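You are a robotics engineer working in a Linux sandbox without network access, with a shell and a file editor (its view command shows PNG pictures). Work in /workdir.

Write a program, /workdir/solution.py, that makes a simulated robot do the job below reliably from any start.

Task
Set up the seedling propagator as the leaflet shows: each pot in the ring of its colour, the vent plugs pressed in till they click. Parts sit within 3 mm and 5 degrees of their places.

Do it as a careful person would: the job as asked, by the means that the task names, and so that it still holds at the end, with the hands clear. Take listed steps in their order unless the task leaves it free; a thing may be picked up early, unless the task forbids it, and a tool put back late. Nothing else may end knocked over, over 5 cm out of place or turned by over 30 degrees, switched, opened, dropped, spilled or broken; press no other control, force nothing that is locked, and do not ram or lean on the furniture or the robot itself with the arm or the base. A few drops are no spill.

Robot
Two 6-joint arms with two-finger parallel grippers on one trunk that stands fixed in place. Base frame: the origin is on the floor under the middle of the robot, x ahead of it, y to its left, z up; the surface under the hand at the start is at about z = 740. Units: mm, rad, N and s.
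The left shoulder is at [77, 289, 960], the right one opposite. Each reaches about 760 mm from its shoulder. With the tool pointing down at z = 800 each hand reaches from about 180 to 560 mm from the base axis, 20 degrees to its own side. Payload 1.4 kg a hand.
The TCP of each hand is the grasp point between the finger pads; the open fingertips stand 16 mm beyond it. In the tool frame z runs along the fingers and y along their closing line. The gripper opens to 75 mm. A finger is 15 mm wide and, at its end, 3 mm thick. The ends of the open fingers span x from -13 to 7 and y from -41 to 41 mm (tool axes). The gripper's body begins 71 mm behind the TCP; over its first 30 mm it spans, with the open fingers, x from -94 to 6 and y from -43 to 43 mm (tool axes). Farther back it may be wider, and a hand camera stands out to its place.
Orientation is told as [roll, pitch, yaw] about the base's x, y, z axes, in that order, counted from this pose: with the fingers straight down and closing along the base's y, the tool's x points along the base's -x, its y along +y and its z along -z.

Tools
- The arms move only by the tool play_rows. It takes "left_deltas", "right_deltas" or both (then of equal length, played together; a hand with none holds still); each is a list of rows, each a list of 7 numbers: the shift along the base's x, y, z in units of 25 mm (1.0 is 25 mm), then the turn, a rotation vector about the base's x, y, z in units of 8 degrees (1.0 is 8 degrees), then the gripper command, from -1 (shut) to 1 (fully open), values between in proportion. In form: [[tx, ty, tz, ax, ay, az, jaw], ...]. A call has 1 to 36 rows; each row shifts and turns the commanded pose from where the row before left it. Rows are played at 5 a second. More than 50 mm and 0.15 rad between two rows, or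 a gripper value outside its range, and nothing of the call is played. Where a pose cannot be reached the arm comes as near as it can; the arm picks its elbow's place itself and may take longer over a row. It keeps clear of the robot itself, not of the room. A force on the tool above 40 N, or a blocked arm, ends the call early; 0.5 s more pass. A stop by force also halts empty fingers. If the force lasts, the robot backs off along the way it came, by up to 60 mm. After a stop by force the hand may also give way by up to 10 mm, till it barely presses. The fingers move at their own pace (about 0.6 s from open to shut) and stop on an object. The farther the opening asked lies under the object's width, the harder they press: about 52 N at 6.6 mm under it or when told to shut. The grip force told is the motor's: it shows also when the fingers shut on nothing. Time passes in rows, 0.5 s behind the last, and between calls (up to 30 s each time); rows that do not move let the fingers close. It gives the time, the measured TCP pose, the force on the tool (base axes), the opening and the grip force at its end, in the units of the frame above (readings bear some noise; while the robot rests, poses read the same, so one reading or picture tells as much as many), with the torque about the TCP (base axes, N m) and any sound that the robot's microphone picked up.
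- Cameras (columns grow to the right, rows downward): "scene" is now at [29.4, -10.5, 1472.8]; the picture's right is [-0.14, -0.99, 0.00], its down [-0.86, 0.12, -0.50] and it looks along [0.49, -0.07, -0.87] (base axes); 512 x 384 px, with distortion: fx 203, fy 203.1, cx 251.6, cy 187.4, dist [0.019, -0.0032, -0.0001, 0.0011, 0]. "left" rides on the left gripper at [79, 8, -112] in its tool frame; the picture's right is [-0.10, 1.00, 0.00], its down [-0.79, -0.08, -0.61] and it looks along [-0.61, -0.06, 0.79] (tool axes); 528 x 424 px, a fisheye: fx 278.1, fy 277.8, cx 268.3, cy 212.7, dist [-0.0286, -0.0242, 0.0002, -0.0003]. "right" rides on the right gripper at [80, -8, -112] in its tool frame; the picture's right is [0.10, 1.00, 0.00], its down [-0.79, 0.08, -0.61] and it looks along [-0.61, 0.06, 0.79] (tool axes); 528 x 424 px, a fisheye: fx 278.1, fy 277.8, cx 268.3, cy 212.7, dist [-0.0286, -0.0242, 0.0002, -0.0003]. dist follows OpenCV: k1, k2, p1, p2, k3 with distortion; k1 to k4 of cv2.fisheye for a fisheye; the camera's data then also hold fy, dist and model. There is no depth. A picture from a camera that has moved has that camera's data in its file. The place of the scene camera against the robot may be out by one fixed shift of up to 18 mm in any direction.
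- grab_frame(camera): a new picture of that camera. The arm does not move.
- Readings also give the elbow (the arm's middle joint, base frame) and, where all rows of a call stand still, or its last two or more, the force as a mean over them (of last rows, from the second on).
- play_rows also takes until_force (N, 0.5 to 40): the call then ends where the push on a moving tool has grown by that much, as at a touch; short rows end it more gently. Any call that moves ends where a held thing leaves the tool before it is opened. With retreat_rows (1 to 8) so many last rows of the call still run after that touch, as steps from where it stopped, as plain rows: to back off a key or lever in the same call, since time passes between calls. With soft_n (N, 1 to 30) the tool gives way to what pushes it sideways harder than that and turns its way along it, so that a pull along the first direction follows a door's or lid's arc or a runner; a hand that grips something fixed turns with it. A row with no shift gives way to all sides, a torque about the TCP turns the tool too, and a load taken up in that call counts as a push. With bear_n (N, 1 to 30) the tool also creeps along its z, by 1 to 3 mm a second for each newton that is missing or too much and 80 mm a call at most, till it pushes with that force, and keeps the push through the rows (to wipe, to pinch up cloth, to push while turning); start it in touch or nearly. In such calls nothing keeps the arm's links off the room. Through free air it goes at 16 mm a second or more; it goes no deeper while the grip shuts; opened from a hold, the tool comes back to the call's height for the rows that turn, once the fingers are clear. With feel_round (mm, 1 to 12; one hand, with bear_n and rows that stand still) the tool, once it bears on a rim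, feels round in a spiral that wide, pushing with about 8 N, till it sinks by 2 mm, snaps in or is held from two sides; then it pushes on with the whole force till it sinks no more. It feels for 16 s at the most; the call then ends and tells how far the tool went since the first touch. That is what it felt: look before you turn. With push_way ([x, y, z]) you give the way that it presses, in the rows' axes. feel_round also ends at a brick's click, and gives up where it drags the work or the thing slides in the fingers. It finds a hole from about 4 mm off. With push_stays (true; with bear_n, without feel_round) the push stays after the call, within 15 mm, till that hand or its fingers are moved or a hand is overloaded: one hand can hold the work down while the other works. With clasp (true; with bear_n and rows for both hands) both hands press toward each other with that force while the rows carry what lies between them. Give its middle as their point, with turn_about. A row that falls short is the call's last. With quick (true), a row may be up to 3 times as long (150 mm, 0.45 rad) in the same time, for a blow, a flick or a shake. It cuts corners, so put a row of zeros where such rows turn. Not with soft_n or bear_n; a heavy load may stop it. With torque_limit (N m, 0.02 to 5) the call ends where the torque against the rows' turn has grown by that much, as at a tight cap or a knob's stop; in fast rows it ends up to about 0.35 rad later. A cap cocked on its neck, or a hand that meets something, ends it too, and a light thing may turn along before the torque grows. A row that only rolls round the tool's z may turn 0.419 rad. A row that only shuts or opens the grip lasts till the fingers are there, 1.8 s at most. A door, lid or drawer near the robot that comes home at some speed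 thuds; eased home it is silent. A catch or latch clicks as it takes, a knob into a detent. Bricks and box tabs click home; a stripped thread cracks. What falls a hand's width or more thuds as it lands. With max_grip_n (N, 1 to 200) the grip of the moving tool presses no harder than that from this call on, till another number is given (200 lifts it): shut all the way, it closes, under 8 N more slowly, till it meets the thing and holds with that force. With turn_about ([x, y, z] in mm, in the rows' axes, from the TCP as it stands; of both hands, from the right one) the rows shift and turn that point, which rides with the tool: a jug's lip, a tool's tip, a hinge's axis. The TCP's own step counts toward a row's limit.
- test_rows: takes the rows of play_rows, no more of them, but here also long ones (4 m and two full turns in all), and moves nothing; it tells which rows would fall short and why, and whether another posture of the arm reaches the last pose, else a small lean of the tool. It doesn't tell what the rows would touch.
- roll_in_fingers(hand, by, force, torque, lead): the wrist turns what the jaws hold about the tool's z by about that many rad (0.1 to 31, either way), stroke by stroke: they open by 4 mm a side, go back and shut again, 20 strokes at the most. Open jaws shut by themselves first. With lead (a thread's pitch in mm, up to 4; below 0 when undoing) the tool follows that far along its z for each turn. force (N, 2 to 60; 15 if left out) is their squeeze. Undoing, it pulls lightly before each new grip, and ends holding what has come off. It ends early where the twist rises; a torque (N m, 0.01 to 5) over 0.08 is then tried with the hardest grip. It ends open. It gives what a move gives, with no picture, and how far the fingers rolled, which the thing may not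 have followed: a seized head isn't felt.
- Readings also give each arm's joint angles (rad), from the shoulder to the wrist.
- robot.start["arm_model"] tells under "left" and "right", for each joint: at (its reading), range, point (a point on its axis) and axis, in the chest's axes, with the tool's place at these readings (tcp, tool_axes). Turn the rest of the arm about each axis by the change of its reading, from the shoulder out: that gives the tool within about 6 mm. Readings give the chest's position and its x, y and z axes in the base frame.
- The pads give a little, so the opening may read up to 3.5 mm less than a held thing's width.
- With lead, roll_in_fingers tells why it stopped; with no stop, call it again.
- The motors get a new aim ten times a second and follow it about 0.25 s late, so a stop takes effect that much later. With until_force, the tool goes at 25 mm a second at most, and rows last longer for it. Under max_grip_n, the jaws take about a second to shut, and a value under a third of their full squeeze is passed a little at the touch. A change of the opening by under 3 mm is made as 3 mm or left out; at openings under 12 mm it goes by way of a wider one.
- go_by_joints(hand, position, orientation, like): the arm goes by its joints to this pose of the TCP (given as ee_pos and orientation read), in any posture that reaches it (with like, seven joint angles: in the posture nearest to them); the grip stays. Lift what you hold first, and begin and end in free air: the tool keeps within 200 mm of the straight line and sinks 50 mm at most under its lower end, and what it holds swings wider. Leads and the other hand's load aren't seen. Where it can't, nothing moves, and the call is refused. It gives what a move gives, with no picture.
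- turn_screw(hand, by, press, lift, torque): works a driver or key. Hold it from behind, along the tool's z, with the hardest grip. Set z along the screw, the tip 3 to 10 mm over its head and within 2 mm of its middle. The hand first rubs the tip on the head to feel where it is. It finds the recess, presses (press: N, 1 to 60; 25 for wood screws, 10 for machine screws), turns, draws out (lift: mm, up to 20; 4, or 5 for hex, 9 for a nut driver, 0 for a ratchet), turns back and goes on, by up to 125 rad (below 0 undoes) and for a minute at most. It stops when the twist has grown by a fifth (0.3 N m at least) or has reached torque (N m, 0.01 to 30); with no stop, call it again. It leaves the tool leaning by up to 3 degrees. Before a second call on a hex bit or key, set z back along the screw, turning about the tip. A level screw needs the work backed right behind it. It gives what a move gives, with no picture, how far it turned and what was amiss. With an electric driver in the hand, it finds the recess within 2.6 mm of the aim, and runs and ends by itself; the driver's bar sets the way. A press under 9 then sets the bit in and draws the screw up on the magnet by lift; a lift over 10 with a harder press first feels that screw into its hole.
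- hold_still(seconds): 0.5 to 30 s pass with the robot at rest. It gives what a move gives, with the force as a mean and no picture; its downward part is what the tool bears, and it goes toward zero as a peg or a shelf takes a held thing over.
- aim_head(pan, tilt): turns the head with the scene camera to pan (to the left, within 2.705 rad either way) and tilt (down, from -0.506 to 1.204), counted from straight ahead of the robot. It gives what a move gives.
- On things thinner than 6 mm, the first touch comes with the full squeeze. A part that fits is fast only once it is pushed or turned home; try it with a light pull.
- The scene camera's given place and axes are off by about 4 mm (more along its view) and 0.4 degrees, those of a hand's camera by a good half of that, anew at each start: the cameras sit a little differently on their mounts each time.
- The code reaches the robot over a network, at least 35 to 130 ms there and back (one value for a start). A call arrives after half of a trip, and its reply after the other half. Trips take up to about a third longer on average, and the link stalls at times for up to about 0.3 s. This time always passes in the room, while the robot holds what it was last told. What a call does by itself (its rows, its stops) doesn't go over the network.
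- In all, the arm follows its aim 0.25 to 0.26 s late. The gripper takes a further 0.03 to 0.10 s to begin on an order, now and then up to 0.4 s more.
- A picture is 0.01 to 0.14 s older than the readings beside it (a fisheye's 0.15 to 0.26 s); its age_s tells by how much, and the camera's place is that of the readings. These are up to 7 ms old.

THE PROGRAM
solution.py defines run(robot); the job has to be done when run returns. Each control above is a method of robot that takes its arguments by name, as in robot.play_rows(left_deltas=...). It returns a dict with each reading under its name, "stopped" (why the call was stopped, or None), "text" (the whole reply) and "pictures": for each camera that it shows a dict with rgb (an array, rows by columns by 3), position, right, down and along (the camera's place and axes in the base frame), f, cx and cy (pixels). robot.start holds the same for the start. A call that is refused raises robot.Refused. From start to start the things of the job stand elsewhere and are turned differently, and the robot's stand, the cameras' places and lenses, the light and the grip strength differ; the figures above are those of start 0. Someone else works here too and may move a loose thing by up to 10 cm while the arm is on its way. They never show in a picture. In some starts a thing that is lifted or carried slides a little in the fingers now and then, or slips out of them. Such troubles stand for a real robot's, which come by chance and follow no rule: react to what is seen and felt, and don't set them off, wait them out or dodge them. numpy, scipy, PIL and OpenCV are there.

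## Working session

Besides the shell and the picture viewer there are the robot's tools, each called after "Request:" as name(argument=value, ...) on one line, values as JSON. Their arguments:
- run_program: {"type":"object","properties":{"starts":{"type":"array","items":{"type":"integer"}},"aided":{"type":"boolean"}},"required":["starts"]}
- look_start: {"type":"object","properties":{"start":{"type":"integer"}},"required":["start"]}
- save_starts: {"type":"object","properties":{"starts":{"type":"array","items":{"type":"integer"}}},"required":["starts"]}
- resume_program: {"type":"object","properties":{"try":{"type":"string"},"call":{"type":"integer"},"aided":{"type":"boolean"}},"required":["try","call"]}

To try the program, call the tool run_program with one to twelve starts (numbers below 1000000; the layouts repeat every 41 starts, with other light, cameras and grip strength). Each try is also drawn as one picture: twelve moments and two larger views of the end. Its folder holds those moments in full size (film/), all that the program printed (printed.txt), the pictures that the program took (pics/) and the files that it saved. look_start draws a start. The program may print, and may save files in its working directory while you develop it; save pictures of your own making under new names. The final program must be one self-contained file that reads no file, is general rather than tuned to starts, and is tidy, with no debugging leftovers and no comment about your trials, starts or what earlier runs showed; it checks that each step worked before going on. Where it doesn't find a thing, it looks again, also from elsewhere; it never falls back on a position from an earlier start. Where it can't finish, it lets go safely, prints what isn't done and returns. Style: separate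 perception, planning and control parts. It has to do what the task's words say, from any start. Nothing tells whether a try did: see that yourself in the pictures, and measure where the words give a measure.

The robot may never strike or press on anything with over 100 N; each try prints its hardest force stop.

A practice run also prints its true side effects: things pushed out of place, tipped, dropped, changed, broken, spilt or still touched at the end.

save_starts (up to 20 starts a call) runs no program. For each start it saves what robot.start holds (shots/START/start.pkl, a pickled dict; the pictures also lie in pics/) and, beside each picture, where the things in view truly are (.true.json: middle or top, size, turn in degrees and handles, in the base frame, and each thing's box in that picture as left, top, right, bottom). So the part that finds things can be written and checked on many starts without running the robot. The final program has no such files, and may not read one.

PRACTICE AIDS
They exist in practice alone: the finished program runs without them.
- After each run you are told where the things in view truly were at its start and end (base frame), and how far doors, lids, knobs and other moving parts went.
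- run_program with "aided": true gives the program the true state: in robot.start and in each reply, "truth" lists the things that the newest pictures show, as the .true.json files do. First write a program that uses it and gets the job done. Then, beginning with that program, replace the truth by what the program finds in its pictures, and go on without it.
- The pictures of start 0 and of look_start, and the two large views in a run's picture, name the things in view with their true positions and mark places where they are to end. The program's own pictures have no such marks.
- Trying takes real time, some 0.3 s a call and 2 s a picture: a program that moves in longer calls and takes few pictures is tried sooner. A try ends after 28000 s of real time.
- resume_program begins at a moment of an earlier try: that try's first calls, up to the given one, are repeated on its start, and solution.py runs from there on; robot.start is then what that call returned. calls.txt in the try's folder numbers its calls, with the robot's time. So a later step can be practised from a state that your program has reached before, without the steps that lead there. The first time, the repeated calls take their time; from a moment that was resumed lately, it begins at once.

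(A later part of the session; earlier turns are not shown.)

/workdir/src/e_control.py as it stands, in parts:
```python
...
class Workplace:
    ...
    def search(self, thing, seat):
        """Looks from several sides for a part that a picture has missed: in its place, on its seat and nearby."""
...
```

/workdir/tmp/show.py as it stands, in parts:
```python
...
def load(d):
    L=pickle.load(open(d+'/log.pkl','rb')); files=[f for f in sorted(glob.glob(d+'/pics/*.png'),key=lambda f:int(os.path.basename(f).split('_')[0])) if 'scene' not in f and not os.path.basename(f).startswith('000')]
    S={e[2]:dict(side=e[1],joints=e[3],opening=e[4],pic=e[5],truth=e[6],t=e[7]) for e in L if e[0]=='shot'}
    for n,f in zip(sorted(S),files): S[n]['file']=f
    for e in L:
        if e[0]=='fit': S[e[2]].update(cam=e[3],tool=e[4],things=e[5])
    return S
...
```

```bash
cd /workdir && awk '/MOVE tube/{f=1} f' runs/039_start216/dbg.txt | cut -c1-200 | head -30; echo; awk '/MOVE float/{f=1} /DONE float/{exit} f' runs/039_start209/dbg.txt | cut -c1-170 | head -70
```

```text
 128.1 MOVE tube left w 22 tilt -5 cost 2.16 from [230. 228. 740.] to [358. -48. 744.] skew 0 cpu 29
 145.1   #23 m3 tube 57/0.95 e[ 0.1  1.7 -0. ]t0.0/0 rack 0/0.00 e[ 1.4  1.1 -0. ]y-0.2t0.0/0
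 148.3   #24 m1 tube 79/0.85 e[ 0.1  1.7 -0. ]t0.0/0 rack 0/0.00 e[ 1.3  1.1 -0. ]y-0.2t0.0/0
 150.3   #25 m1 tube 73/1.00 e[ 0.1  1.6 -0. ]t0.0/0 rack 0/0.00 e[ 1.3  1.1 -0. ]y-0.2t0.0/0
 155.5 grasp miss [ 0.1  0.2 -0.6][-0.4 -0.5  0.1]
 156.7 closed 20.5 22
 156.7   #26 m5 tube 48/1.00 e[ 0.3  1.5 -0.4]t0.6/0 rack 0/0.00 e[ 1.2  1.1 -0. ]y-0.2t0.0/0
 158.8   #27 m1 tube 48/1.00 e[ 0.2  1.6 -0.5]t1.0/1 rack 0/0.00 e[ 1.2  1.  -0. ]y-0.2t0.0/0
 163.7 STOPPED stopped in row 18 (left hand): the held thing left the tool; the commanded pose is now the measured one [-1.2  2.3 -1. ] 0.0
 163.7 TEXT ['stopped in row 18 (left hand): the held thing left the tool; the commanded pose is now the measured one']
 163.7 MISHAP the left arm was stopped (the held thing left the tool)
 167.6 SEARCH tube
 185.2   #28 m6 tube 50/0.12 e[ 69.6 -28.2  11. ]t0.0/90
 185.2    refit 50/0.13/t0 46/0.27/t90 False
 185.2    sightings 0.70/[208. 226.]t90
 185.2 relocated tube [208.3 225.5 750.9]
 185.2 Traceback (most recent call last):
  File "solution.py", line 2248, in run
    job.run()
    ~~~~~~~^^
  File "solution.py", line 2165, in run
    self.carry_out(self.next_move())
    ~~~~~~~~~~~~~~^^^^^^^^^^^^^^^^^^
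  File "solution.py", line 2230, in carry_out
    raise Unfinished(f"there is no way to bring the {thing.kind.name} to its place")
<run_path>.Unfinished: there is no way to bring the tube to its place

 200.9 END cpu 35 pics 28

 202.8 MOVE float left w 12 tilt 15 cost 0.36 from [240.  87. 740.] to [ 359. -120.  748.] skew 0 cpu 39
 221.2   #36 m3 float 49/1.00 e[ 0.  -0.2  0. ]t0.0/0 tube 15/0.78 e[ 0.  -1.6 -0.3]t0.1/0
 223.3   #37 m1 float 61/1.00 e[-0.1 -0.1  0. ]t0.0/0 tube 17/0.86 e[-0.  -1.9 -0.2]t0.1/0
 225.2   #38 m1 float 69/1.00 e[-0.1 -0.1  0. ]t0.0/0 tube 17/0.88 e[-0.1 -2.  -0.2]t0.1/0
 226.7 grasp miss [0.3 0.4 0.3][-0.3 -0.3  0.3]
 227.9 closed 10.5 12
 227.9   #39 m2 float 49/1.00 e[-0.8 -0.  -0.7]t0.6/1 tube 17/0.82 e[ 0.1 -2.  -0.1]t0.1/0
 229.8   #40 m1 float 49/1.00 e[ 0.1 -0.6  0.8]t0.2/0 tube 17/0.88 e[ 0.2 -2.1 -0.1]t0.1/0
 239.4   #41 m2 float 49/0.99 e[ 0.4 -1.3 -1.2]t0.3/0 tube 26/0.94 e[-0.5 -1.4 -0.1]t0.1/0
 245.7   #42 m4 float 49/0.91 e[-0.  -1.3 -1.3]t0.4/0 tube 12/1.00 e[-0.6 -1.5 -0.1]t0.1/0
 245.7 align [ 0.6 -0.3  0.2][-0.3 -0.2  0. ]
 247.3 entered [-0.7  1.5  0.3][ 0.1 -0.  -0. ] [ 0.  -0.9  0.6]
 248.4    lower 36.22 [ -3.2   3.4 -38.2][ 0.4  0.5 -0. ] [ 0.9 -1.5  2.3]
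 249.6    lower 32.72 [ -3.9   6.1 -37.8][ 1.1  0.6 -0. ] [ 1.4 -2.3  2.4]
 250.9    lower 29.22 [ -4.4   6.  -36.3][ 1.   0.9 -0. ] [-0.8  0.1  4.3]
 252.3    lower 25.72 [ -7.    9.7 -34.8][ 1.9  1.4 -0. ] [ 1.5 -0.1  5.4]
 252.3   #43 m5 float 38/0.91 e[-0.  -1.3 -1.4]t2.8/3 tube 23/0.06 e[-2.4 -0.1 -2.1]t0.1/20
 252.3 down [ -7.3   9.6 -35.8][ 2.3  1.6 -0. ] fault 38.05 [ 1.5 -0.1  5.4]
 254.8   #44 m1 float 48/0.96 e[ 0.2 -1.8 -1.3]t2.7/3 tube 27/0.34 e[-1.4 -1.6 -2.1]t0.1/13
 256.5 AGAIN
 256.5   #45 m1 float 48/0.95 e[ 0.  -2.  -1.4]t2.7/3 tube 27/0.35 e[-1.5 -1.8 -2.1]t0.1/13
 256.5 MISHAP the tube is not where it was
 263.6   #46 m2 float 48/1.00 e[-0.4 -1.2 -1.4]t0.4/0 tube 34/0.61 e[-1.1 -1.2 -2.1]t0.1/13
 266.5    lower 9.04 [ -0.7   0.3 -10.8][ 0.2  0.2 -0. ] [-0.2  0.4  0.2]
 267.7    lower 5.54 [ 0.9 -1.7 -2.5][-0.  -0.1  0. ] [-0.1  1.   0.5]
 268.9    lower 2.04 [ 0.5 -1.3  0.2][ 0.1  0.  -0. ] [-0.1 -0.6 -0.5]
 270.0    lower -1.46 [-0.2  0.4  0.3][ 0.4  0.2 -0. ] [-0.2 -1.  -0.1]
 271.2    lower -4 [-1.   2.4  0.2][ 0.8  0.3 -0. ] [ 0.7 -0.4  0.3]
 271.2   #47 m6 float 49/1.00 e[-0.8 -1.  -1. ]t0.6/1 tube 35/0.54 e[-1.4 -0.9 -2.2]t0.1/13
 275.2   #48 m3 float 56/0.98 e[-1.2 -0.1 -0.2]t0.4/0 tube 30/0.52 e[-1.5 -1.5 -2.1]t0.1/13
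 275.2 released [-2.6  5.3  0.2][ 0.3 -0.3  0. ] fault 5.91
 275.2 MOVE float right w 12 tilt 10 cost 0.01 from [ 262. -183.  740.] to [ 358. -120.  748.] skew 0 cpu 44
 295.3   #49 m4 float 45/1.00 e[-1.2 -0.4 -0.2]t0.4/0 tube 5/0.00 e[-1.7 -1.7 -2.2]t0.1/13
 297.6   #50 m1 float 57/0.98 e[-1.2 -0.3 -0.3]t0.4/0 tube 7/0.00 e[-1.7 -1.7 -2.2]t0.1/13
 299.8   #51 m1 float 66/0.93 e[-1.3 -0.2 -0.4]t0.3/0 tube 4/0.00 e[-1.7 -1.6 -2.2]t0.1/13
 301.4 grasp miss [ 0.3 -0.3 -0.1][ 0.2 -0.3 -0.1]
 302.5 closed 10.5 12
 302.5   #52 m2 float 46/0.87 e[-1.3 -0.9 -0.4]t0.5/0 tube 0/0.00 e[-1.6 -1.6 -2.2]t0.1/13
 304.5   #53 m1 float 46/0.89 e[-0.3 -0.8 -0.7]t0.9/1 tube 0/0.00 e[-1.6 -1.7 -2.2]t0.1/13
 310.4   #54 m1 float 46/0.88 e[ 0.4 -1.  -0.7]t0.7/1 tube 20/0.40 e[-1.4 -2.2 -2.2]t0.1/13
 312.2 AGAIN
 312.2   #55 m1 float 46/0.86 e[ 0.5 -0.9 -0.6]t0.7/1 tube 20/0.41 e[-1.4 -2.2 -2.2]t0.1/13
 312.2 MISHAP the tube is not where it was
 320.4   #56 m2 float 46/0.96 e[-0.5 -0.9  0.2]t0.5/0 tube 26/0.38 e[-1.6 -1.9 -2.2]t0.1/13
 323.5    lower 7.63 [-1.  -1.8 -8.7][-0.4  0.4  0. ] [ 0.8  0.8 -0.1]
 324.7    lower 4.13 [ 1.2  1.  -2.1][ 0.1 -0.2  0. ] [-0.3 -0.8  0.7]
 325.8    lower 0.63 [-1.6 -1.7 -1.6][-0.4  0.5  0. ] [0.9 0.6 0.2]
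 327.0    lower -2.87 [-1.  -1.2  0.2][-0.4  0.4  0. ] [-1.5 -0.1  7.3]
 327.0   #57 m5 float 46/0.97 e[-1.3 -0.6 -0.5]t0.4/1 tube 29/0.31 e[-1.6 -1.9 -2.2]t0.1/13
 331.3   #58 m3 float 53/0.94 e[-0.7 -1.4 -0.1]t0.2/0 tube 26/0.39 e[-1.3 -1.7 -2.3]t0.1/13
 331.3 released [-1.2 -1.6  0.1][ 0.  -0.2  0. ] fault 2.1
 331.3 SEARCH tube
 350.7   #59 m4 tube 26/0.59 e[-1.7 -1.9 -2.3]t0.1/13
 350.7    refit 28/0.94/t1 28/0.95/t2 False
 350.7    sightings
 367.8   #60 m4 tube 25/0.48 e[-0.7 -2.4 -2.4]t0.1/13
 367.8    refit 26/0.88/t1 26/0.89/t2 False
 367.8    sightings
 383.2   #61 m3 tube 25/0.39 e[-0.3 -2.2 -2.4]t0.1/13
 383.2    refit 25/0.78/t1 25/0.78/t2 False
 383.2    sightings
 383.2 MOVE float right w 12 tilt 10 cost 0.09 from [ 260. -177.  740.] to [ 360. -121.  748.] skew 0 cpu 51
 400.0   #62 m3 float 46/0.98 e[-0.4 -1.4 -0.3]t0.1/0 tube 25/0.48 e[-0.1 -2.3 -2.4]t0.1/13
 402.3   #63 m1 float 57/1.00 e[-0.6 -1.3 -0.3]t0.1/0 tube 27/0.50 e[-0.1 -2.3 -2.3]t0.1/13
 404.6   #64 m1 float 66/1.00 e[-0.7 -1.3 -0.3]t0.1/0 tube 29/0.28 e[-0.1 -2.2 -2.3]t0.1/13
 406.2 grasp miss [ 0.8 -0.1  0.1][ 0.  -0.1 -0.2]
 407.4 closed 10.5 12
 407.4   #65 m2 float 46/0.99 e[-1.2 -0.7 -0.8]t0.4/0 tube 29/0.29 e[-0.1 -2.2 -2.3]t0.1/13
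 409.3   #66 m1 float 46/0.96 e[-0.7  0.  -1.5]t1.0/1 tube 27/0.59 e[ 0.1 -2.1 -2.3]t0.1/13
 421.0   #67 m2 float 46/0.88 e[ 0.2 -1.  -1. ]t1.2/1 tube 14/0.26 e[ 0.3 -2.  -2.3]t0.1/13
```

```bash
cd /workdir && grep -n "class Arm" -A80 src/*.py | cut -d- -f3- | cut -c1-130; tail -n +150 src/b_models.py | head -75
```

```text
src/b_models.py:240:class Arm:
    """The kinematics of one arm."""
    LIMITS = np.array([[-2.583, -1.536, 0.42, -1.536, 0.035, -2.059], [3.019, 2.059, 3.054, 1.536, 3.107, 2.059]]).T
    STIFFNESS = 1000 * np.array([80.0, 80, 80, 10, 10, 10])
    SHOULDER, UPPER, FORE, WRIST, TOOL = 20, 264, np.array([245, 0, 60]), 74, np.array([44, 0, 166.3])
    FLANGE = np.array([[0, 0, 1], [0, 1, 0], [-1, 0, 0]], float)

    def __init__(self, side):
        self.side, self.sign = side, 1 if side == "left" else -1
        self.base = np.array([60.0, 300 * self.sign, 960])

    def chain(self, joints):
        """The tool's pose, and the twist that each joint gives it (velocity at the origin, then the axis)."""
        ways = np.array([[0, 0, -self.sign], [0, 1, 0], [0, 1, 0], [0, 1, 0], [0, 0, self.sign], [-self.sign, 0, 0]])
        links = [[self.SHOULDER, 0, 0], [0, 0, self.UPPER], self.FORE, [self.WRIST, 0, 0], [0, 0, 0],
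                 self.FLANGE @ self.TOOL]
        point, axes, points, lines = self.base, np.eye(3), [], []
        for angle, way, link in zip(joints - np.array([0, 0, 1, 0, 1, 0]) * np.pi / 2, ways, links):
            points.append(point)
            lines.append(axes @ way)
            axes = axes @ turn(angle * way)
            point = point + axes @ link
        return make_pose(point, axes @ self.FLANGE), np.c_[np.cross(points, lines), lines].T

    def forward(self, joints):
        return self.chain(joints)[0]

    def jacobian(self, joints, point):
        """How a point that rides with the tool shifts, and how the tool turns, with each joint."""
        twists = self.chain(joints)[1]
        return np.vstack([twists[:3] + np.cross(twists[3:].T, point).T, twists[3:]])

    def inverse(self, poses):
        """The joints for one or many poses of the tool. Where a pose is out of reach, the elbow is past its limit."""
        axes = poses[..., :3, :3]
        x, y, z = np.moveaxis(poses[..., :3, 3] - axes @ self.TOOL - self.base, -1, 0)
        yaw = np.arctan2(y, x)
        cos, sin, flange = np.cos(yaw)[..., None], np.sin(yaw)[..., None], axes @ self.FLANGE.T
        ahead = cos * flange[..., 0, :] + sin * flange[..., 1, :]
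        aside = cos * flange[..., 1, :] - sin * flange[..., 0, :]
        pitch = np.arctan2(-flange[..., 2, 0], ahead[..., 0])
        out, up = np.hypot(x, y) - self.SHOULDER - self.WRIST * np.cos(pitch), z + self.WRIST * np.sin(pitch)
        fore = length(self.FORE)
        stretch = (out ** 2 + up ** 2 - self.UPPER ** 2 - fore ** 2) / (2 * self.UPPER * fore)
        bend = np.arccos(np.clip(stretch, -1, 0.989)) - np.clip(7 * (stretch - 0.989), 0, 2)
        shoulder = np.arctan2(out, up) - np.arctan2(fore * np.sin(bend), self.UPPER + fore * np.cos(bend))
        elbow = bend + np.arctan2(self.FORE[2], self.FORE[0])
        return np.stack([-self.sign * yaw, shoulder, elbow, pitch - shoulder - elbow + np.pi / 2,
                         np.pi / 2 + self.sign * np.arcsin(np.clip(aside[..., 0], -1, 1)),
                         -self.sign * np.arctan2(-aside[..., 2], aside[..., 1])], -1)

    def margin(self, joints):
        """How far the joints are from the nearest limit; the stretched arm counts as one."""
        return np.minimum(joints - self.LIMITS[:, 0], self.LIMITS[:, 1] - joints).min(-1)

    def within(self, joints, elbow=0.46):
        """The joints with the hand drawn in till the elbow is bent this much, and kept off their limits."""
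        joints = joints + np.maximum(elbow - joints[..., 2:3], 0) * np.array([0, -0.49, 1, -0.51, 0, 0])
        return np.clip(joints, self.LIMITS[:, 0] + 0.04, self.LIMITS[:, 1] - 0.04)
                [Grip((0, 0), 0, 13, 84, 100), Grip((0, 0), np.pi / 2, 47, 84, 100)], veil=shell)


def make_pot(colour):
    shade = "pale" if colour == "white" else colour
    solids = [lathe([(15.4, 0), (19.1, 33.6)], shade), lathe([(21, 33.6), (21, 43.3)], shade),
              lathe([(3, 43.3), (15, 56), (12, 68)], count=10)]
    inner, outer = circle(18.9, 43.3), circle(21, 43.3)
    marks = [Mark(inner, "light", False, 0.2, 290), Mark(inner, colour, False, within=260, steep=(0.92, 1))]
    if colour == "white":
        marks = [Mark(inner, colour, False, within=260), Mark(outer, colour, True, within=260)]
    return Kind(colour + " pot", solids, marks, [Grip((0, 0), 0, 42, 29, 45, 30)], True).may_lie(80.5, 38.5)


def make_tube():
    solids = [lathe([(9.6, 0), (10.88, 1.2), (10.88, 43.7), (10.55, 44)], "dark")]
    marks = [Mark(circle(7.3, 42.5), "light", False, FAR, steep=(0.04, 0.9)),
             Mark(circle(8.1, 43.8), "light", False, steep=(0.9, 1))]
    return Kind("tube", solids, marks, [Grip((0, 0), 0, 22, 30, 44)], True).may_lie(90, 34).may_stand_on_head(24, 44)


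def make_float():
    solids = [lathe([(6.4, 0), (6.77, 0.6), (6.77, 30.1), (3.1, 31.1)], "coral"),
              lathe([(3.1, 31), (3.1, 50)], "coral"),
              lathe([(3.1, 49.5), (5.83, 51.8), (5.83, 65.3), (5.1, 66)], "coral")]
    return Kind("float", solids, [], [Grip((0, 0), 0, 12, 52, 66)], True).may_lie(90, 58)


def make_plug():
    solids = [lathe([(13.8, STUB - 0.3), (13.8, 18.5), (12.3, 20)], "red"), lathe([(9, 0), (9, STUB)], "red")]
    marks = [Mark(circle(radius, 20), "dark", inside, within=210, steep=(0.3, 1))
             for radius, inside in ((9.6, True), (7.9, False))]
    plug = Kind("plug", solids, marks, [Grip((0, 0), 0, 28, 10, 20)], True, snaps=True)
    return plug.may_lie(90, 14).may_lie(50, 13).may_stand_on_head(3, 20)


def make_deck():
    return Kind("deck", [box((-100, DECK_FRONT), (-455, 455), (DECK_TOP - 20, DECK_TOP))])


class OpenFingers:
    """The outline of the open fingers, as the hand's own camera sees it."""
    name, solids, is_round, is_flat = "fingers", (), False, False
    OUTLINE = np.array([[-46.9, 1.95, -32.8], [-7.05, 0, 13.9], [7.9, 0, 14.1], [6.6, 3.04, 12], [6.1, 7.72, -12.1],
                        [7.3, 22.65, -51.3]])

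    def __init__(self, opening):
        self.outlines = [(self.OUTLINE + [0, opening / 2, 0]) * [1, side, 1] for side in (1, -1)]

    def edges(self, eye, spacing):
        found = []
        for outline, k in itertools.product(self.outlines, (0, 3, 4)):
            points = np.linspace(outline[k], outline[k + 1], 32)[3:-3]
            ways = np.tile(unit(outline[k + 1] - outline[k]), (len(points), 1))
            outward = unit(np.cross(ways, points - eye))
            outward *= np.sign(outward[:, 1] * outline[0, 1])[:, None] * (1 if k else -1)
            found.append((points, ways, outward, np.full(len(points), COLOURS.index("dark"))))
        return [np.concatenate(column) for column in zip(*found)]


# Level cuts through a finger: z, the ends in x, and the thickness.
FINGER_CUTS = np.array([[15, -7, 8, 3], [-12, -29, 7, 8], [-33, -50, 7, 16], [-55, -94, 7, 24], [-70, -94, 7, 24]])


@functools.lru_cache(maxsize=None)
def hand_kind(opening):
    """The fingers and the gripper's body in the tool's frame."""
    solids = [box((-94, 8), (-60, 60), (-101, -68))]
    for side, cuts in itertools.product((1, -1), (FINGER_CUTS[:2], FINGER_CUTS[1:3], FINGER_CUTS[2:])):
        corners = [(x, side * (opening / 2 + y), z) for z, *xs, thick in cuts for x in xs for y in (0, thick)]
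        solids.append(Solid(corners))
    return Kind("hand", solids)


@functools.lru_cache(maxsize=None)
```

```bash
cd /workdir && cat > tmp/pecks.py <<'E'
import sys,re,glob,numpy as np
P=[]
def nums(s): return [float(x) for x in re.findall(r'-?\d+\.?\d*',s)]
for d in [x for a in sys.argv[1:] for x in sorted(glob.glob(f'/workdir/runs/{a}*'))]:
    seq=None; last=None
    for l in open(d+'/dbg.txt'):
        w=l.split()
        if len(w)<2: continue
        if w[1]=='MOVE': kind=re.search(r'MOVE (.*) (left|right) w',l)[1].split()[-1]; seq=None; last=None
        elif w[1]=='entered':
            v=nums(l.split('entered')[1]); seq=[('e',v[0:3],v[6:9])]
            if last is not None: last['ok']=False; last=None
        elif w[1]=='lower' and seq is not None:
            v=nums(l.split('lower')[1]); seq.append((v[0],v[1:4],v[7:10]))
        elif w[1]=='down' and seq is not None:
            last=dict(run=d.split('/')[-1],t=w[0],kind=kind,seq=seq,ok=None); P.append(last); seq=None
        elif w[1]=='released' and last is not None: last['ok']=True; last=None
        elif w[1]=='MISHAP' and last is not None: last['ok']=False; last=None
G={'tube':22.5,'float':40,'plug':10,'pot':22.5}
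for kind in G:
    print(kind)
    for ok in (True,False):
        R=[p for p in P if p['kind']==kind and p['ok']==ok]
        # largest lateral miss while still within 6 mm below the gate and lagging
        def worst(p): return max([np.hypot(*m[:2]) for a,m,f in p['seq'][1:] if -m[2]>G[kind]-6 and -m[2]-a>2]+[0])
        W=sorted(round(worst(p),1) for p in R); print('  ok' if ok else '  bad',len(R),[float(x) for x in W[-14:]] if ok else [float(x) for x in W])
for p in P:
    if p['kind'] in('tube','float') and p['ok']==False: print(p['run'],p['t'],p['kind'],' | '.join(f"{'e' if a=='e' else round(-m[2]-a,1)} z{-m[2]:.1f} l{np.hypot(*m[:2]):.1f} f{f[2]}" for a,m,f in p['seq'][:7]))
E
grep -n "^TABLE\|^PLATE\|STUB =\|DECK_FRONT" src/b_models.py src/a_geometry.py | head; python tmp/pecks.py 028 029 034 038 039
```

```text
src/b_models.py:187:    return Kind("deck", [box((-100, DECK_FRONT), (-455, 455), (DECK_TOP - 20, DECK_TOP))])
src/a_geometry.py:18:TABLE = 740.0
src/a_geometry.py:25:TRAY_FLOOR, LEDGE, RIM, PLATE, TUBE_FLOOR, ROOF, STUB = 4.0, 26.0, 34.0, 22.0, 4.0, 78.4, 6.0
src/a_geometry.py:30:DECK_FRONT, DECK_TOP = 161.0, 860.0
tube
  ok 47 [0.0, 0.0, 0.0, 0.0, 0.0, 0.3, 0.5, 0.6, 0.7, 0.8, 1.1, 1.8, 2.4, 2.5]
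  bad 18 [0.0, 0.0, 0.6, 0.7, 0.7, 0.9, 0.9, 0.9, 0.9, 1.2, 1.5, 1.7, 2.0, 2.0, 2.0, 2.1, 2.9, 3.7]
float
  ok 46 [0.0, 0.0, 0.0, 0.0, 0.0, 0.0, 0.0, 0.8, 0.8, 1.1, 1.5, 2.1, 2.3, 2.7]
  bad 7 [4.5, 5.6, 7.1, 7.2, 7.5, 7.7, 12.0]
plug
  ok 90 [0.0, 0.0, 0.0, 0.0, 0.0, 0.6, 1.0, 1.0, 1.1, 1.5, 1.6, 1.6, 1.9, 2.0]
  bad 18 [0.0, 0.0, 0.0, 1.1, 1.2, 1.6, 2.5, 2.6, 2.7, 3.1, 3.5, 5.8, 5.9, 6.3, 6.4, 7.3, 7.4, 8.3]
pot
  ok 183 [1.3, 1.3, 1.6, 1.7, 1.8, 2.1, 2.1, 2.1, 2.3, 2.4, 2.5, 3.0, 3.0, 3.3]
  bad 2 [2.1, 5.5]
028_start0 435.6 tube e z-3.0 l1.6 f0.3 | 2.4 z17.9 l2.1 f1.5 | 5.7 z17.7 l1.9 f3.8
028_start0 458.5 tube e z-0.8 l1.6 f-0.2 | 2.8 z20.5 l1.2 f3.0 | 6.9 z21.1 l2.0 f3.6
028_start0 473.8 tube e z-2.0 l1.8 f0.5 | 3.4 z19.9 l0.9 f4.3
028_start0 482.9 tube e z-2.1 l0.6 f3.2 | 3.5 z19.9 l0.9 f3.1
028_start0 502.8 tube e z-1.1 l1.9 f1.8 | 3.2 z20.7 l1.7 f2.6 | 6.2 z20.2 l2.0 f4.9
029_start45 193.5 tube e z1.1 l1.7 f2.7 | 3.5 z23.1 l1.4 f3.0 | 6.8 z22.9 l1.5 f3.6
029_start45 208.1 tube e z3.4 l0.9 f4.7 | 4.0 z25.9 l0.6 f3.8
029_start45 236.4 tube e z2.7 l0.4 f6.2 | 3.5 z24.7 l0.9 f2.8 | 6.3 z24.0 l0.6 f5.7
029_start45 315.6 tube e z-0.0 l1.4 f3.0 | 2.9 z21.3 l0.7 f3.5
029_start45 346.8 tube e z-0.9 l1.9 f0.5 | 1.0 z18.6 l1.6 f-0.7 | -1.9 z12.2 l1.4 f0.8 | 0.9 z11.5 l0.5 f0.8 | 1.5 z8.6 l1.8 f0.8 | -2.2 z1.4 l0.7 f0.6 | 0.7 z0.8 l1.1 f-0.1
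029_start45 369.2 tube e z-2.5 l0.7 f-1.3 | 2.8 z18.8 l0.7 f3.6 | 6.3 z18.8 l0.4 f6.2
034_start69 352.7 float e z-0.2 l5.0 f1.3 | 3.6 z39.9 l7.4 f1.7 | 6.1 z38.9 l7.5 f3.6
034_start69 384.8 float e z0.6 l6.5 f2.5 | 3.4 z40.5 l5.1 f0.4 | 6.1 z39.7 l5.0 f2.1 | 9.1 z39.2 l7.1 f5.7
034_start83 179.8 tube e z-2.4 l1.2 f0.7 | 2.5 z18.6 l1.7 f0.0 | -0.3 z12.3 l0.5 f-0.1 | 0.1 z9.2 l0.4 f0.4 | 2.4 z8.0 l0.7 f0.5 | 1.1 z3.2 l2.1 f0.5 | 2.1 z0.7 l1.3 f1.4
034_start83 206.7 tube e z-0.7 l1.0 f-0.2 | 1.7 z19.5 l0.5 f0.6 | -0.3 z14.0 l1.1 f0.2 | 2.0 z12.8 l0.2 f-1.1 | 1.0 z8.3 l0.8 f-0.2 | 1.5 z5.3 l0.7 f0.0 | 1.8 z2.1 l1.1 f0.4
034_start83 233.0 tube e z-1.1 l1.3 f-0.2 | -0.1 z17.3 l1.6 f0.4 | 2.7 z16.6 l2.0 f0.5 | 2.8 z13.2 l1.8 f-0.2 | 0.9 z7.8 l2.5 f0.4 | 1.2 z4.6 l1.5 f0.6 | -0.4 z-0.5 l1.9 f-0.1
034_start84 200.8 tube e z1.1 l4.1 f1.5 | 3.0 z22.6 l3.6 f1.9 | 6.1 z22.2 l3.7 f2.0 | 9.4 z22.0 l3.3 f4.8
034_start88 224.6 tube e z-1.9 l0.3 f0.3 | 0.4 z17.0 l1.7 f0.9 | 4.8 z17.9 l0.9 f4.4 | 6.9 z16.5 l1.2 f5.5 | 10.4 z16.5 l0.8 f6.8
034_start95 269.6 tube e z0.2 l2.4 f2.3 | 3.1 z21.8 l2.3 f2.2 | 6.7 z21.9 l2.9 f3.7
034_start99 269.4 float e z0.0 l7.1 f1.7 | 2.8 z39.3 l6.6 f0.5 | 6.0 z39.0 l7.2 f1.1 | 4.2 z33.7 l5.2 f0.9 | 6.2 z32.2 l6.2 f5.2 | 9.3 z31.8 l5.7 f4.6
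039_start206 254.7 float e z2.3 l3.7 f1.1 | 1.9 z40.7 l4.0 f2.5 | 4.7 z40.0 l5.6 f4.1
039_start206 267.3 float e z0.7 l2.0 f1.7 | 3.4 z40.6 l4.5 f3.2
039_start209 252.3 float e z-0.3 l1.7 f0.6 | 2.0 z38.2 l4.7 f2.3 | 5.1 z37.8 l7.2 f2.4 | 7.1 z36.3 l7.4 f4.3 | 9.1 z34.8 l12.0 f5.4
039_start211 305.4 tube e z1.2 l2.1 f-0.4 | 0.3 z20.0 l0.4 f0.1 | 2.4 z18.6 l1.2 f-0.3 | 0.8 z13.5 l0.7 f0.5 | 0.3 z9.5 l1.4 f0.0 | 2.0 z7.7 l1.3 f0.4 | -0.1 z2.1 l2.3 f-0.4
039_start214 264.9 float e z0.5 l5.8 f1.6 | 3.5 z40.5 l5.8 f2.7 | 5.7 z39.2 l7.7 f4.9
```

```bash
cd /workdir && cat > tmp/rackp.py <<'E'
import sys,re,glob,numpy as np,pickle
def nums(s): return np.array([float(x) for x in re.findall(r'-?\d+\.?\d*',s)])
np.set_printoptions(precision=1,suppress=True,linewidth=200)
rows=[]
for d in [x for a in sys.argv[1:] for x in sorted(glob.glob(f'/workdir/runs/{a}*'))]:
    L=pickle.load(open(d+'/log.pkl','rb')); F={e[2]:e for e in L if e[0]=='fit'}
    kind=None; last=None
    for l in open(d+'/dbg.txt'):
        w=l.split()
        if len(w)<2: continue
        if w[1]=='MOVE': m=re.search(r'MOVE (.*) (left|right) w (\d+) tilt (\S+)',l); kind=m[1]; tilt=int(m[4]); wd=int(m[3]); last=None
        if kind!='rack': continue
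        if w[1].startswith('#'):
            e=re.findall(r'e\[(.*?)\]y(\S+?)t',l); n=int(w[1][1:])
            if len(e)==2: rel=nums(e[0][0])-nums(e[1][0]); ry=float(e[0][1])-float(e[1][1])
        elif w[1]=='align':
            al=nums(l.split('align')[1]); alrel=rel; alry=ry
            if last is not None: last['ok']=False; last=None
        elif w[1]=='entered': en=nums(l.split('entered')[1]); lows=[]
        elif w[1]=='lower' and 'en' in dir(): lows.append(nums(l.split('lower')[1]))
        elif w[1]=='down':
            f=F[n]; T=[t for t in f[5] if t[0]=='rack'][0][1]; a=T[:3,3]-f[3][:3,3]; a[2]=0; a/=np.linalg.norm(a); b=np.cross([0,0,1],a); R=np.array([a,b,[0,0,1]])
            dn=nums(l.split('down')[1])
            last=dict(run=d.split('/')[-1],t=w[0],tilt=tilt,w=wd,al=R@al[:3],alt=R@al[3:6],rel=R@alrel,ry=alry,en=R@en[:3],ent=R@en[3:6],dn=R@dn[:3],dnt=R@dn[3:6],drel=R@rel,ok=None,fault=dn[6]); rows.append(last)
        elif w[1]=='released' and last is not None: last['ok']=True; last=None
        elif w[1]=='MISHAP' and last is not None: last['ok']=False; last=None
for ok in (True,False):
    R=[r for r in rows if r['ok']==ok and r['tilt']<40]; print('ok' if ok else 'bad',len(R))
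    for k in ('al','alt','rel','en','ent','dn','dnt','drel'):
        A=np.array([r[k] for r in R]); print('  ',k,'mean',A.mean(0),'sd',A.std(0))
    A=np.array([r['en']+r['rel'] for r in R]); print('   true miss at entry',A.mean(0),A.std(0))
for r in rows:
    if r['ok']==False and r['tilt']<40: print(r['run'][4:],r['t'],r['w'],r['tilt'],'al',r['al'],'en',r['en']+r['rel'],r['ent'],'dn',r['dn']+r['drel'],r['dnt'],'rel',r['drel'])
E
python tmp/rackp.py 028 029 034 038 039 | cut -c1-190
```

```text
ok 46
   al mean [ 0.  -0.1  0.1] sd [0.5 0.4 0.5]
   alt mean [-0.   0.1  0. ] sd [0.2 0.3 0.1]
   rel mean [ 0.2 -0.  -0.5] sd [0.8 0.5 0.5]
   en mean [-0.2  0.1  1.6] sd [0.8 0.7 1.1]
   ent mean [-0.   0.6  0. ] sd [0.5 0.6 0.1]
   dn mean [-0.4 -0.2  0. ] sd [0.9 0.6 0.4]
   dnt mean [-0.   0.3  0. ] sd [0.2 0.4 0.1]
   drel mean [ 0.2 -0.  -0.3] sd [0.7 0.5 0.4]
   true miss at entry [-0.   0.1  1.1] [1.1 0.9 1.2]
bad 41
   al mean [-0.  -0.1  0.1] sd [0.6 0.5 0.6]
   alt mean [ 0.   0.1 -0. ] sd [0.2 0.3 0.1]
   rel mean [-0.7 -0.5 -0.2] sd [1.2 0.6 0.6]
   en mean [-1.5 -0.4 -0. ] sd [0.9 1.2 0.9]
   ent mean [-0.1  0.9 -0. ] sd [0.6 0.8 0.1]
   dn mean [-2.  -0.2 -3.5] sd [1.4 2.  3.7]
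   dnt mean [-0.   0.8 -0. ] sd [0.7 0.7 0.1]
   drel mean [-0.3 -0.3 -0.4] sd [0.9 0.6 0.3]
   true miss at entry [-2.2 -0.9 -0.2] [1.3 1.4 0.8]
start0 259.7 7 20 al [ 1.4  0.5 -1.1] en [-2.9 -2.4 -0.7] [-0.3  0.4 -0.1] dn [-3.1 -2.1 -4. ] [-0.3  0.3 -0.1] rel [-1.8 -0.3 -0.1]
start0 292.1 7 20 al [0.6 0.4 0.5] en [-3.5 -2.2 -0.3] [-0.4  0.4  0.1] dn [-3.1 -2.1 -4. ] [-0.2  0.2  0. ] rel [-1.7 -0.6 -0.1]
start0 346.5 7 20 al [ 0.7  0.6 -0.5] en [-1.6 -2.6  0.7] [-0.1  0.2 -0.1] dn [-3.3 -1.  -3.1] [-0.2  0.5 -0.1] rel [-0.   0.5 -0.8]
start19 156.5 7 15 al [-0.7  0.1 -0.7] en [-1.3  2.6 -1.2] [0.5 0.1 0. ] dn [-2.   1.5 -4. ] [0.3 0.4 0. ] rel [-0.1 -0.8 -0.6]
start19 165.7 7 15 al [0.3 0.1 0.1] en [-1.7  1.4 -1.5] [ 0.1  0.1 -0.2] dn [-0.5  3.6 -2. ] [1.2 0.  0.1] rel [ 0.3  0.7 -0.3]
start19 178.8 7 15 al [-0.4 -0.2  0.8] en [-1.7 -0.4  0. ] [ 0.3  0.2 -0.2] dn [-2.3 -0.6 -4. ] [0.2 0.5 0.2] rel [-0.3 -0.4 -0.9]
start19 196.5 7 15 al [0.4 0.2 0.8] en [-0.7  0.1 -0.8] [0.2 0.3 0.2] dn [ 1.2  2.3 -2. ] [1.2 0.  0.2] rel [ 0.3 -0.6 -0.4]
start22 244.2 7 10 al [ 0.6  0.2 -0.3] en [-2.4  0.6  0.1] [0.4 1.3 0. ] dn [-3.9 -0.  -4. ] [-0.1  0.7  0. ] rel [-1.4 -0.5 -0.6]
start22 254.0 7 10 al [-0.2  0.1  0.2] en [-4.  -0.4  0.3] [ 0.1  0.7 -0.1] dn [-3.9 -0.  -3. ] [-0.   0.9 -0.1] rel [-1.2 -0.2  0.4]
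start22 263.5 7 10 al [-0.4 -0.3 -0.1] en [-2.1 -0.4 -0.4] [0.1 0.7 0.1] dn [-3.2 -0.5 -3. ] [-0.2  1.2 -0.1] rel [ 0.1 -0.3 -0.2]
start25 147.5 7 25 al [-0.3  0.3 -0.4] en [-4.3 -0.9 -1. ] [-1.3  1.3  0. ] dn [-3.6 -0.2 -3. ] [-0.2  1.4  0. ] rel [-1.4 -0.3 -0.3]
start25 155.3 7 25 al [-0.2  0.2  0.2] en [-4.2 -0.4 -0.1] [-0.5  0.7  0.1] dn [-3.2 -0.2 -3.9] [-0.1  0.5  0. ] rel [-1.2 -0.3 -0.4]
start25 165.8 7 25 al [ 0.3 -0.3  0.9] en [-2.4 -0.1 -0.9] [-0.5  0.8 -0.1] dn [-3.7 -1.2 -3. ] [-0.1  2.   0.1] rel [-0.5 -1.3 -0.9]
start65 149.2 7 15 al [ 0.8 -0.1  0. ] en [-2.5 -0.7  0.4] [ 0.4  0.4 -0.1] dn [-3.2 -0.9 -3. ] [0.1 0.9 0. ] rel [-0.9 -0.4  0.3]
start70 139.6 7 15 al [ 1.4 -0.3  1.4] en [-4.7 -1.5  2.4] [ 0.5  1.  -0.2] dn [ -5.6   3.2 -19. ] [ 1.4  0.9 -0.3] rel [-1.3 -0.8 -0.3]
start70 148.6 7 15 al [ 0.6 -1.3 -0.5] en [-4.6 -1.1  1.8] [ 0.3  0.7 -0.1] dn [ -5.8   1.6 -20.1] [0.7 0.8 0. ] rel [-1.5 -1.2 -0.3]
start69 148.4 7 15 al [ 0.2  0.6 -0.1] en [-4.2 -1.2 -0.9] [-0.9  0.5  0. ] dn [-2.9 -1.5 -4. ] [0.2 0.5 0.1] rel [-2.  -0.3 -0.5]
start86 153.7 7 15 al [-0.2 -1.2  0.3] en [-3.1 -2.7 -0.4] [-0.3  1.2 -0.1] dn [-3.3 -3.2 -4. ] [-0.3  0.4 -0.2] rel [-1.6 -1.7  0.2]
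start86 165.3 7 15 al [ 0.5 -0.5  0.2] en [-3.4 -2.6  0. ] [-0.4  0.9  0. ] dn [-3.1 -2.3 -4. ] [-0.4  0.7 -0.2] rel [-0.3 -0.6  0.1]
start93 138.1 7 15 al [ 0.  -0.6  0.2] en [-2.8 -2.5  0.2] [-0.5  0.7  0. ] dn [-3.2 -2.2 -4.1] [-0.5  0.6 -0.2] rel [-0.3 -0.  -0.6]
start93 152.2 7 15 al [-0.1 -0.4  0.2] en [-1.6 -3.2  0.3] [-0.5  0.6 -0.2] dn [-3.2 -2.3 -4. ] [-0.4  0.5 -0.1] rel [-0.4 -0.  -0.6]
start93 177.4 7 15 al [-0.9 -1.  -0.2] en [-3.1 -2.1 -0.1] [-0.5  0.4  0.1] dn [ 0.1 -3.3 -3.1] [-0.7  0.1 -0.1] rel [-0.6 -0.5 -0.4]
start93 197.6 7 15 al [0.1 0.1 1.4] en [-1.6  0.2  0.3] [-0.3  0.5 -0.1] dn [-3.1 -2.2 -4. ] [-0.4  0.5 -0.1] rel [-0.2 -0.6 -0.8]
start93 216.6 7 15 al [-0.5 -0.4 -0.5] en [-2.  -1.4  0. ] [-0.3  0.5 -0.2] dn [-1.1 -2.5 -3. ] [-1.1  0.5 -0.2] rel [-0.3  0.3 -0.9]
start93 232.4 7 15 al [-0.2 -0.   0.1] en [-1.4 -3.5  0.8] [-0.9  0.5  0. ] dn [-1.  -2.3 -3. ] [-0.7  0.2 -0.2] rel [-0.3  0.3 -0.4]
start93 254.0 7 15 al [-0.2  0.5  0.6] en [-0.6 -1.4 -1. ] [-0.3  0.6 -0.1] dn [ 1.8 -0.9 -4. ] [-0.3  0.4 -0.1] rel [ 0.  -0.2 -0.4]
start93 273.6 7 15 al [ 0.  -0.7  0.3] en [-1.1 -1.   0.2] [-0.2  0.3 -0.1] dn [-3.1 -2.2 -4. ] [-0.3  0.3  0. ] rel [-0.2 -1.1 -0.3]
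start96 198.5 7 35 al [-0.8  0.2 -0.8] en [-0.7 -0.6 -0.6] [ 1.1  2.7 -0.1] dn [-1.8  2.  -2. ] [0.1 1.7 0. ] rel [ 0.3  0.9 -0.8]
start96 217.7 7 35 al [-0.6 -0.1 -0.5] en [-0.6 -1.   0.8] [0.9 2.6 0. ] dn [-1.8 -0.3 -1. ] [ 0.   1.3 -0.1] rel [ 0.3  0.6 -0.3]
start96 249.0 7 35 al [ 0.   0.6 -0.3] en [-2.9  1.8 -1.3] [0.5 1.4 0.2] dn [-2.2  3.7 -4. ] [1.2 2.  0.3] rel [ 0.4 -0.  -0.8]
start96 263.1 7 35 al [-0.1 -0.4  0. ] en [-0.2 -0.3  0.7] [0.9 1.7 0. ] dn [-2.3  1.1 -1. ] [0.1 1.4 0.1] rel [ 0.3  0.3 -0.4]
start96 297.3 7 35 al [-0.8 -1.  -0.8] en [-2.6 -0.8 -1.3] [ 1.3  3.5 -0.1] dn [-2.7 -1.1 -1. ] [0.1 1.8 0. ] rel [-0.2 -0.3  0. ]
start96 312.4 7 35 al [ 0.5 -0.3  0.4] en [-2.8 -0.5 -1.7] [1.3 3.2 0.2] dn [-3.3  2.9 -5. ] [1.2 3.5 0.3] rel [ 2.2 -0.9 -0.7]
start134 141.5 7 15 al [-0.2  0.7  0.4] en [-0.6 -2.   0.2] [-0.9  1.   0. ] dn [-1.2 -2.6 -2. ] [-1.4  0.3 -0.1] rel [ 0.4  0.3 -0.7]
start134 157.0 7 15 al [-0.7 -0.4  0.2] en [-1.6 -0.7 -0.2] [-0.3  0.7 -0.1] dn [-1.  -3.3 -3. ] [-0.9  0.4 -0.1] rel [ 0.4 -0.7 -0.8]
start134 165.5 7 15 al [-0.   0.3  0.8] en [-1.8 -1.3 -0.7] [-0.3  0.4  0.1] dn [-0.1 -3.4 -3. ] [-1.2  0.7  0. ] rel [ 0.9 -0.7 -1.1]
start136 236.7 7 35 al [-1.2  1.3 -0.3] en [ 0.4  1.9 -0.2] [-0.2 -0.1 -0.4] dn [ 0.4  2.7 -2.1] [ 1.1  0.  -0.3] rel [ 1.3  1.3 -0.4]
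start148 139.8 7 25 al [-0.4 -0.1  0.6] en [-2.7 -1.9 -0.5] [-1.2  1.2 -0.1] dn [-3.5 -1.3 -3. ] [-0.5  1.5 -0.1] rel [ 0.6 -0.5 -0.5]
start207 145.9 7 25 al [-0.2 -0.5  0.6] en [-0.1  2.2 -1.4] [0.7 0.2 0.1] dn [-0.3  3.5 -2. ] [ 1.4  0.3 -0.1] rel [0.6 0.4 0. ]
start208 134.8 7 15 al [ 0.1 -0.2  0.6] en [-3.  -2.2 -0.6] [-0.4  0.7  0. ] dn [-2.1 -2.9 -4. ] [-0.5  0.9 -0.1] rel [-0.4 -1.   0.1]
start213 179.0 7 25 al [-0.4  0.2 -0.7] en [-0.8 -0.1  0.7] [-0.2  1.7  0. ] dn [-2.  -0.6 -2. ] [0.  1.7 0.1] rel [-0.1 -0.6 -0.6]
```

```bash
cd /workdir && rm -rf tmp/src_039 && cp -r src tmp/src_039 && cat tmp/ed.py && cat tmp/exp_top.py && cat tmp/fakeall.sh && cat tmp/smoke.py && wc -l tmp/fake*.py tmp/dev.py
```

```text
import glob as _g
def edit(*pairs):
    files=sorted(_g.glob('/workdir/src/[a-z]_*.py'))
    if isinstance(pairs[0],str):
        if '/' in pairs[0]: files=[pairs[0]]
        pairs=pairs[1:]
    for a,b in pairs:
        hits=[(f,open(f).read().count(a)) for f in files]
        if sum(n for _,n in hits)!=1: print('EDIT FAILED',sum(n for _,n in hits),repr(a[:150])); continue
        f=next(f for f,n in hits if n); s=open(f).read(); open(f,'w').write(s.replace(a,b))

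# practice only: lays some parts down, then makes the program forget it
_begin=Workplace.begin
def begin(self):
    _begin(self); rng=np.random.default_rng(int(abs(self.robot.start['left_ee_pos'][0])*10)); P=self.planner; S=self.scene
    by=lambda n:[t for t in S.parts if t.kind.name==n]
    laid=[]
    for thing,k in [(by('float')[0],1),(by('tube')[0],1),(by(rng.choice(['yellow','blue','orange'])+' pot')[0],1),(by('white pot')[0],1),(by('plug')[0],1),(by('plug')[0],2)]:
        if thing.rest is not thing.kind.rests[k-1] or (k==2 and rng.random()<0.5): continue
        try:
            relief=P.relief(thing); spots=relief.free_spots(thing.kind,thing.kind.rests[k],26); start=P._ends(thing,thing.world,relief)
            moves=[P._move(thing,start,P._ends(thing,s,relief),0,Seat(None,s)) for s in make_pose(16*UP)@spots[rng.permutation(len(spots))[:150]]]
            good=[m for m in moves if m.cost<=cheapest(moves).cost+4]; m=good[0]
            if not np.isfinite(m.cost): DBG.note('cannot lay',thing.kind.name); continue
            DBG.move(thing,m); self.take(m); self.put(self.hands[m.eye],m.seat)
            if thing not in laid: laid.append(thing)
        except Mishap as e:
            DBG.note('MISHAP','laying',str(e)); self.empty_hands()
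    DBG.note('LAID',*[f'{t.kind.name}{t.world[:3,3].round()}{t.world[:3,2].round(1)}' for t in laid])
    for t in laid:
        S.attach(t,None,spread(5),make_pose([*(t.world[:2,3]+rng.normal(0,20,2)),TABLE])); S.doubted.add(t); S.fallen.add(t)
Workplace.begin=begin
export OMP_NUM_THREADS=1 OPENBLAS_NUM_THREADS=1; cd /workdir
python tmp/fake.py $(seq 0 2 28) > tmp/f0.txt 2>&1 &
python tmp/fake.py $(seq 1 2 29) > tmp/f1.txt 2>&1; wait
cat tmp/f0.txt tmp/f1.txt | sort -n | sed -E 's/ [a-z]{2}:[lr][0-9]+\/-?[0-9]+\([012]\.[0-9]\)( |$)/ /g; s/ [a-z]{2}:[lr][0-9]+\/-?[0-9]+\([012]\.[0-9]\)( |$)/ /g; s/ [a-z]{2}:[lr][0-9]+\/-?[0-9]+\([012]\.[0-9]\)( |$)/ /g; s/calls.*cpu//' | cut -c1-400
# smoke test: replays a run's pictures to the program (kinematic robot), till they run out
import sys; args=sys.argv[1:]; sys.argv=sys.argv[:1]+['smoke']
src=open('/workdir/tmp/fake.py').read(); exec(src[:src.index('def _obs')])
show=open('/workdir/tmp/show.py').read(); exec(show[show.index('def load'):show.index('def view_of')])
d='/workdir/runs/'+args[0]; S=load(d); left=[S[n] for n in sorted(S)][:int(args[1]) if len(args)>1 else 40]
class Out(BaseException): pass
class Replay(Fake):
    def grab_frame(s,camera):
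        if camera=='scene': return s.reply()
        if not left: raise Out
        e=left.pop(0); s.last=e; return dict(pictures={camera:dict(e['pic'],rgb=cv2.imread(e['file'])[...,::-1])},truth=e['truth'])
_shoot=Hand.shoot
def shoot(self):
    if left: R.q[self.side]=self.joints=left[0]['joints']; self.eye.posture.read(self.joints); self.command=self.joints; R.cmd[self.side]=self.arm.forward(self.joints)
    return _shoot(self)
Hand.shoot=shoot
_take=Workplace.take
def take(self,move): R.width=move.grip.width; return _take(self,move)
Workplace.take=take
R=Replay(int(args[0].split('start')[1])%41)
try: run(R)
except Out: pass
print(os.popen(r'grep -v "lower\|align" dbg.txt | cut -c1-150 | tail -%s'%(args[2] if len(args)>2 else 12)).read())
   61 tmp/fake.py
   18 tmp/fake_lie.py
   18 tmp/fake_lie2.py
   62 tmp/fake_top.py
   16 tmp/dev.py
  175 total
```

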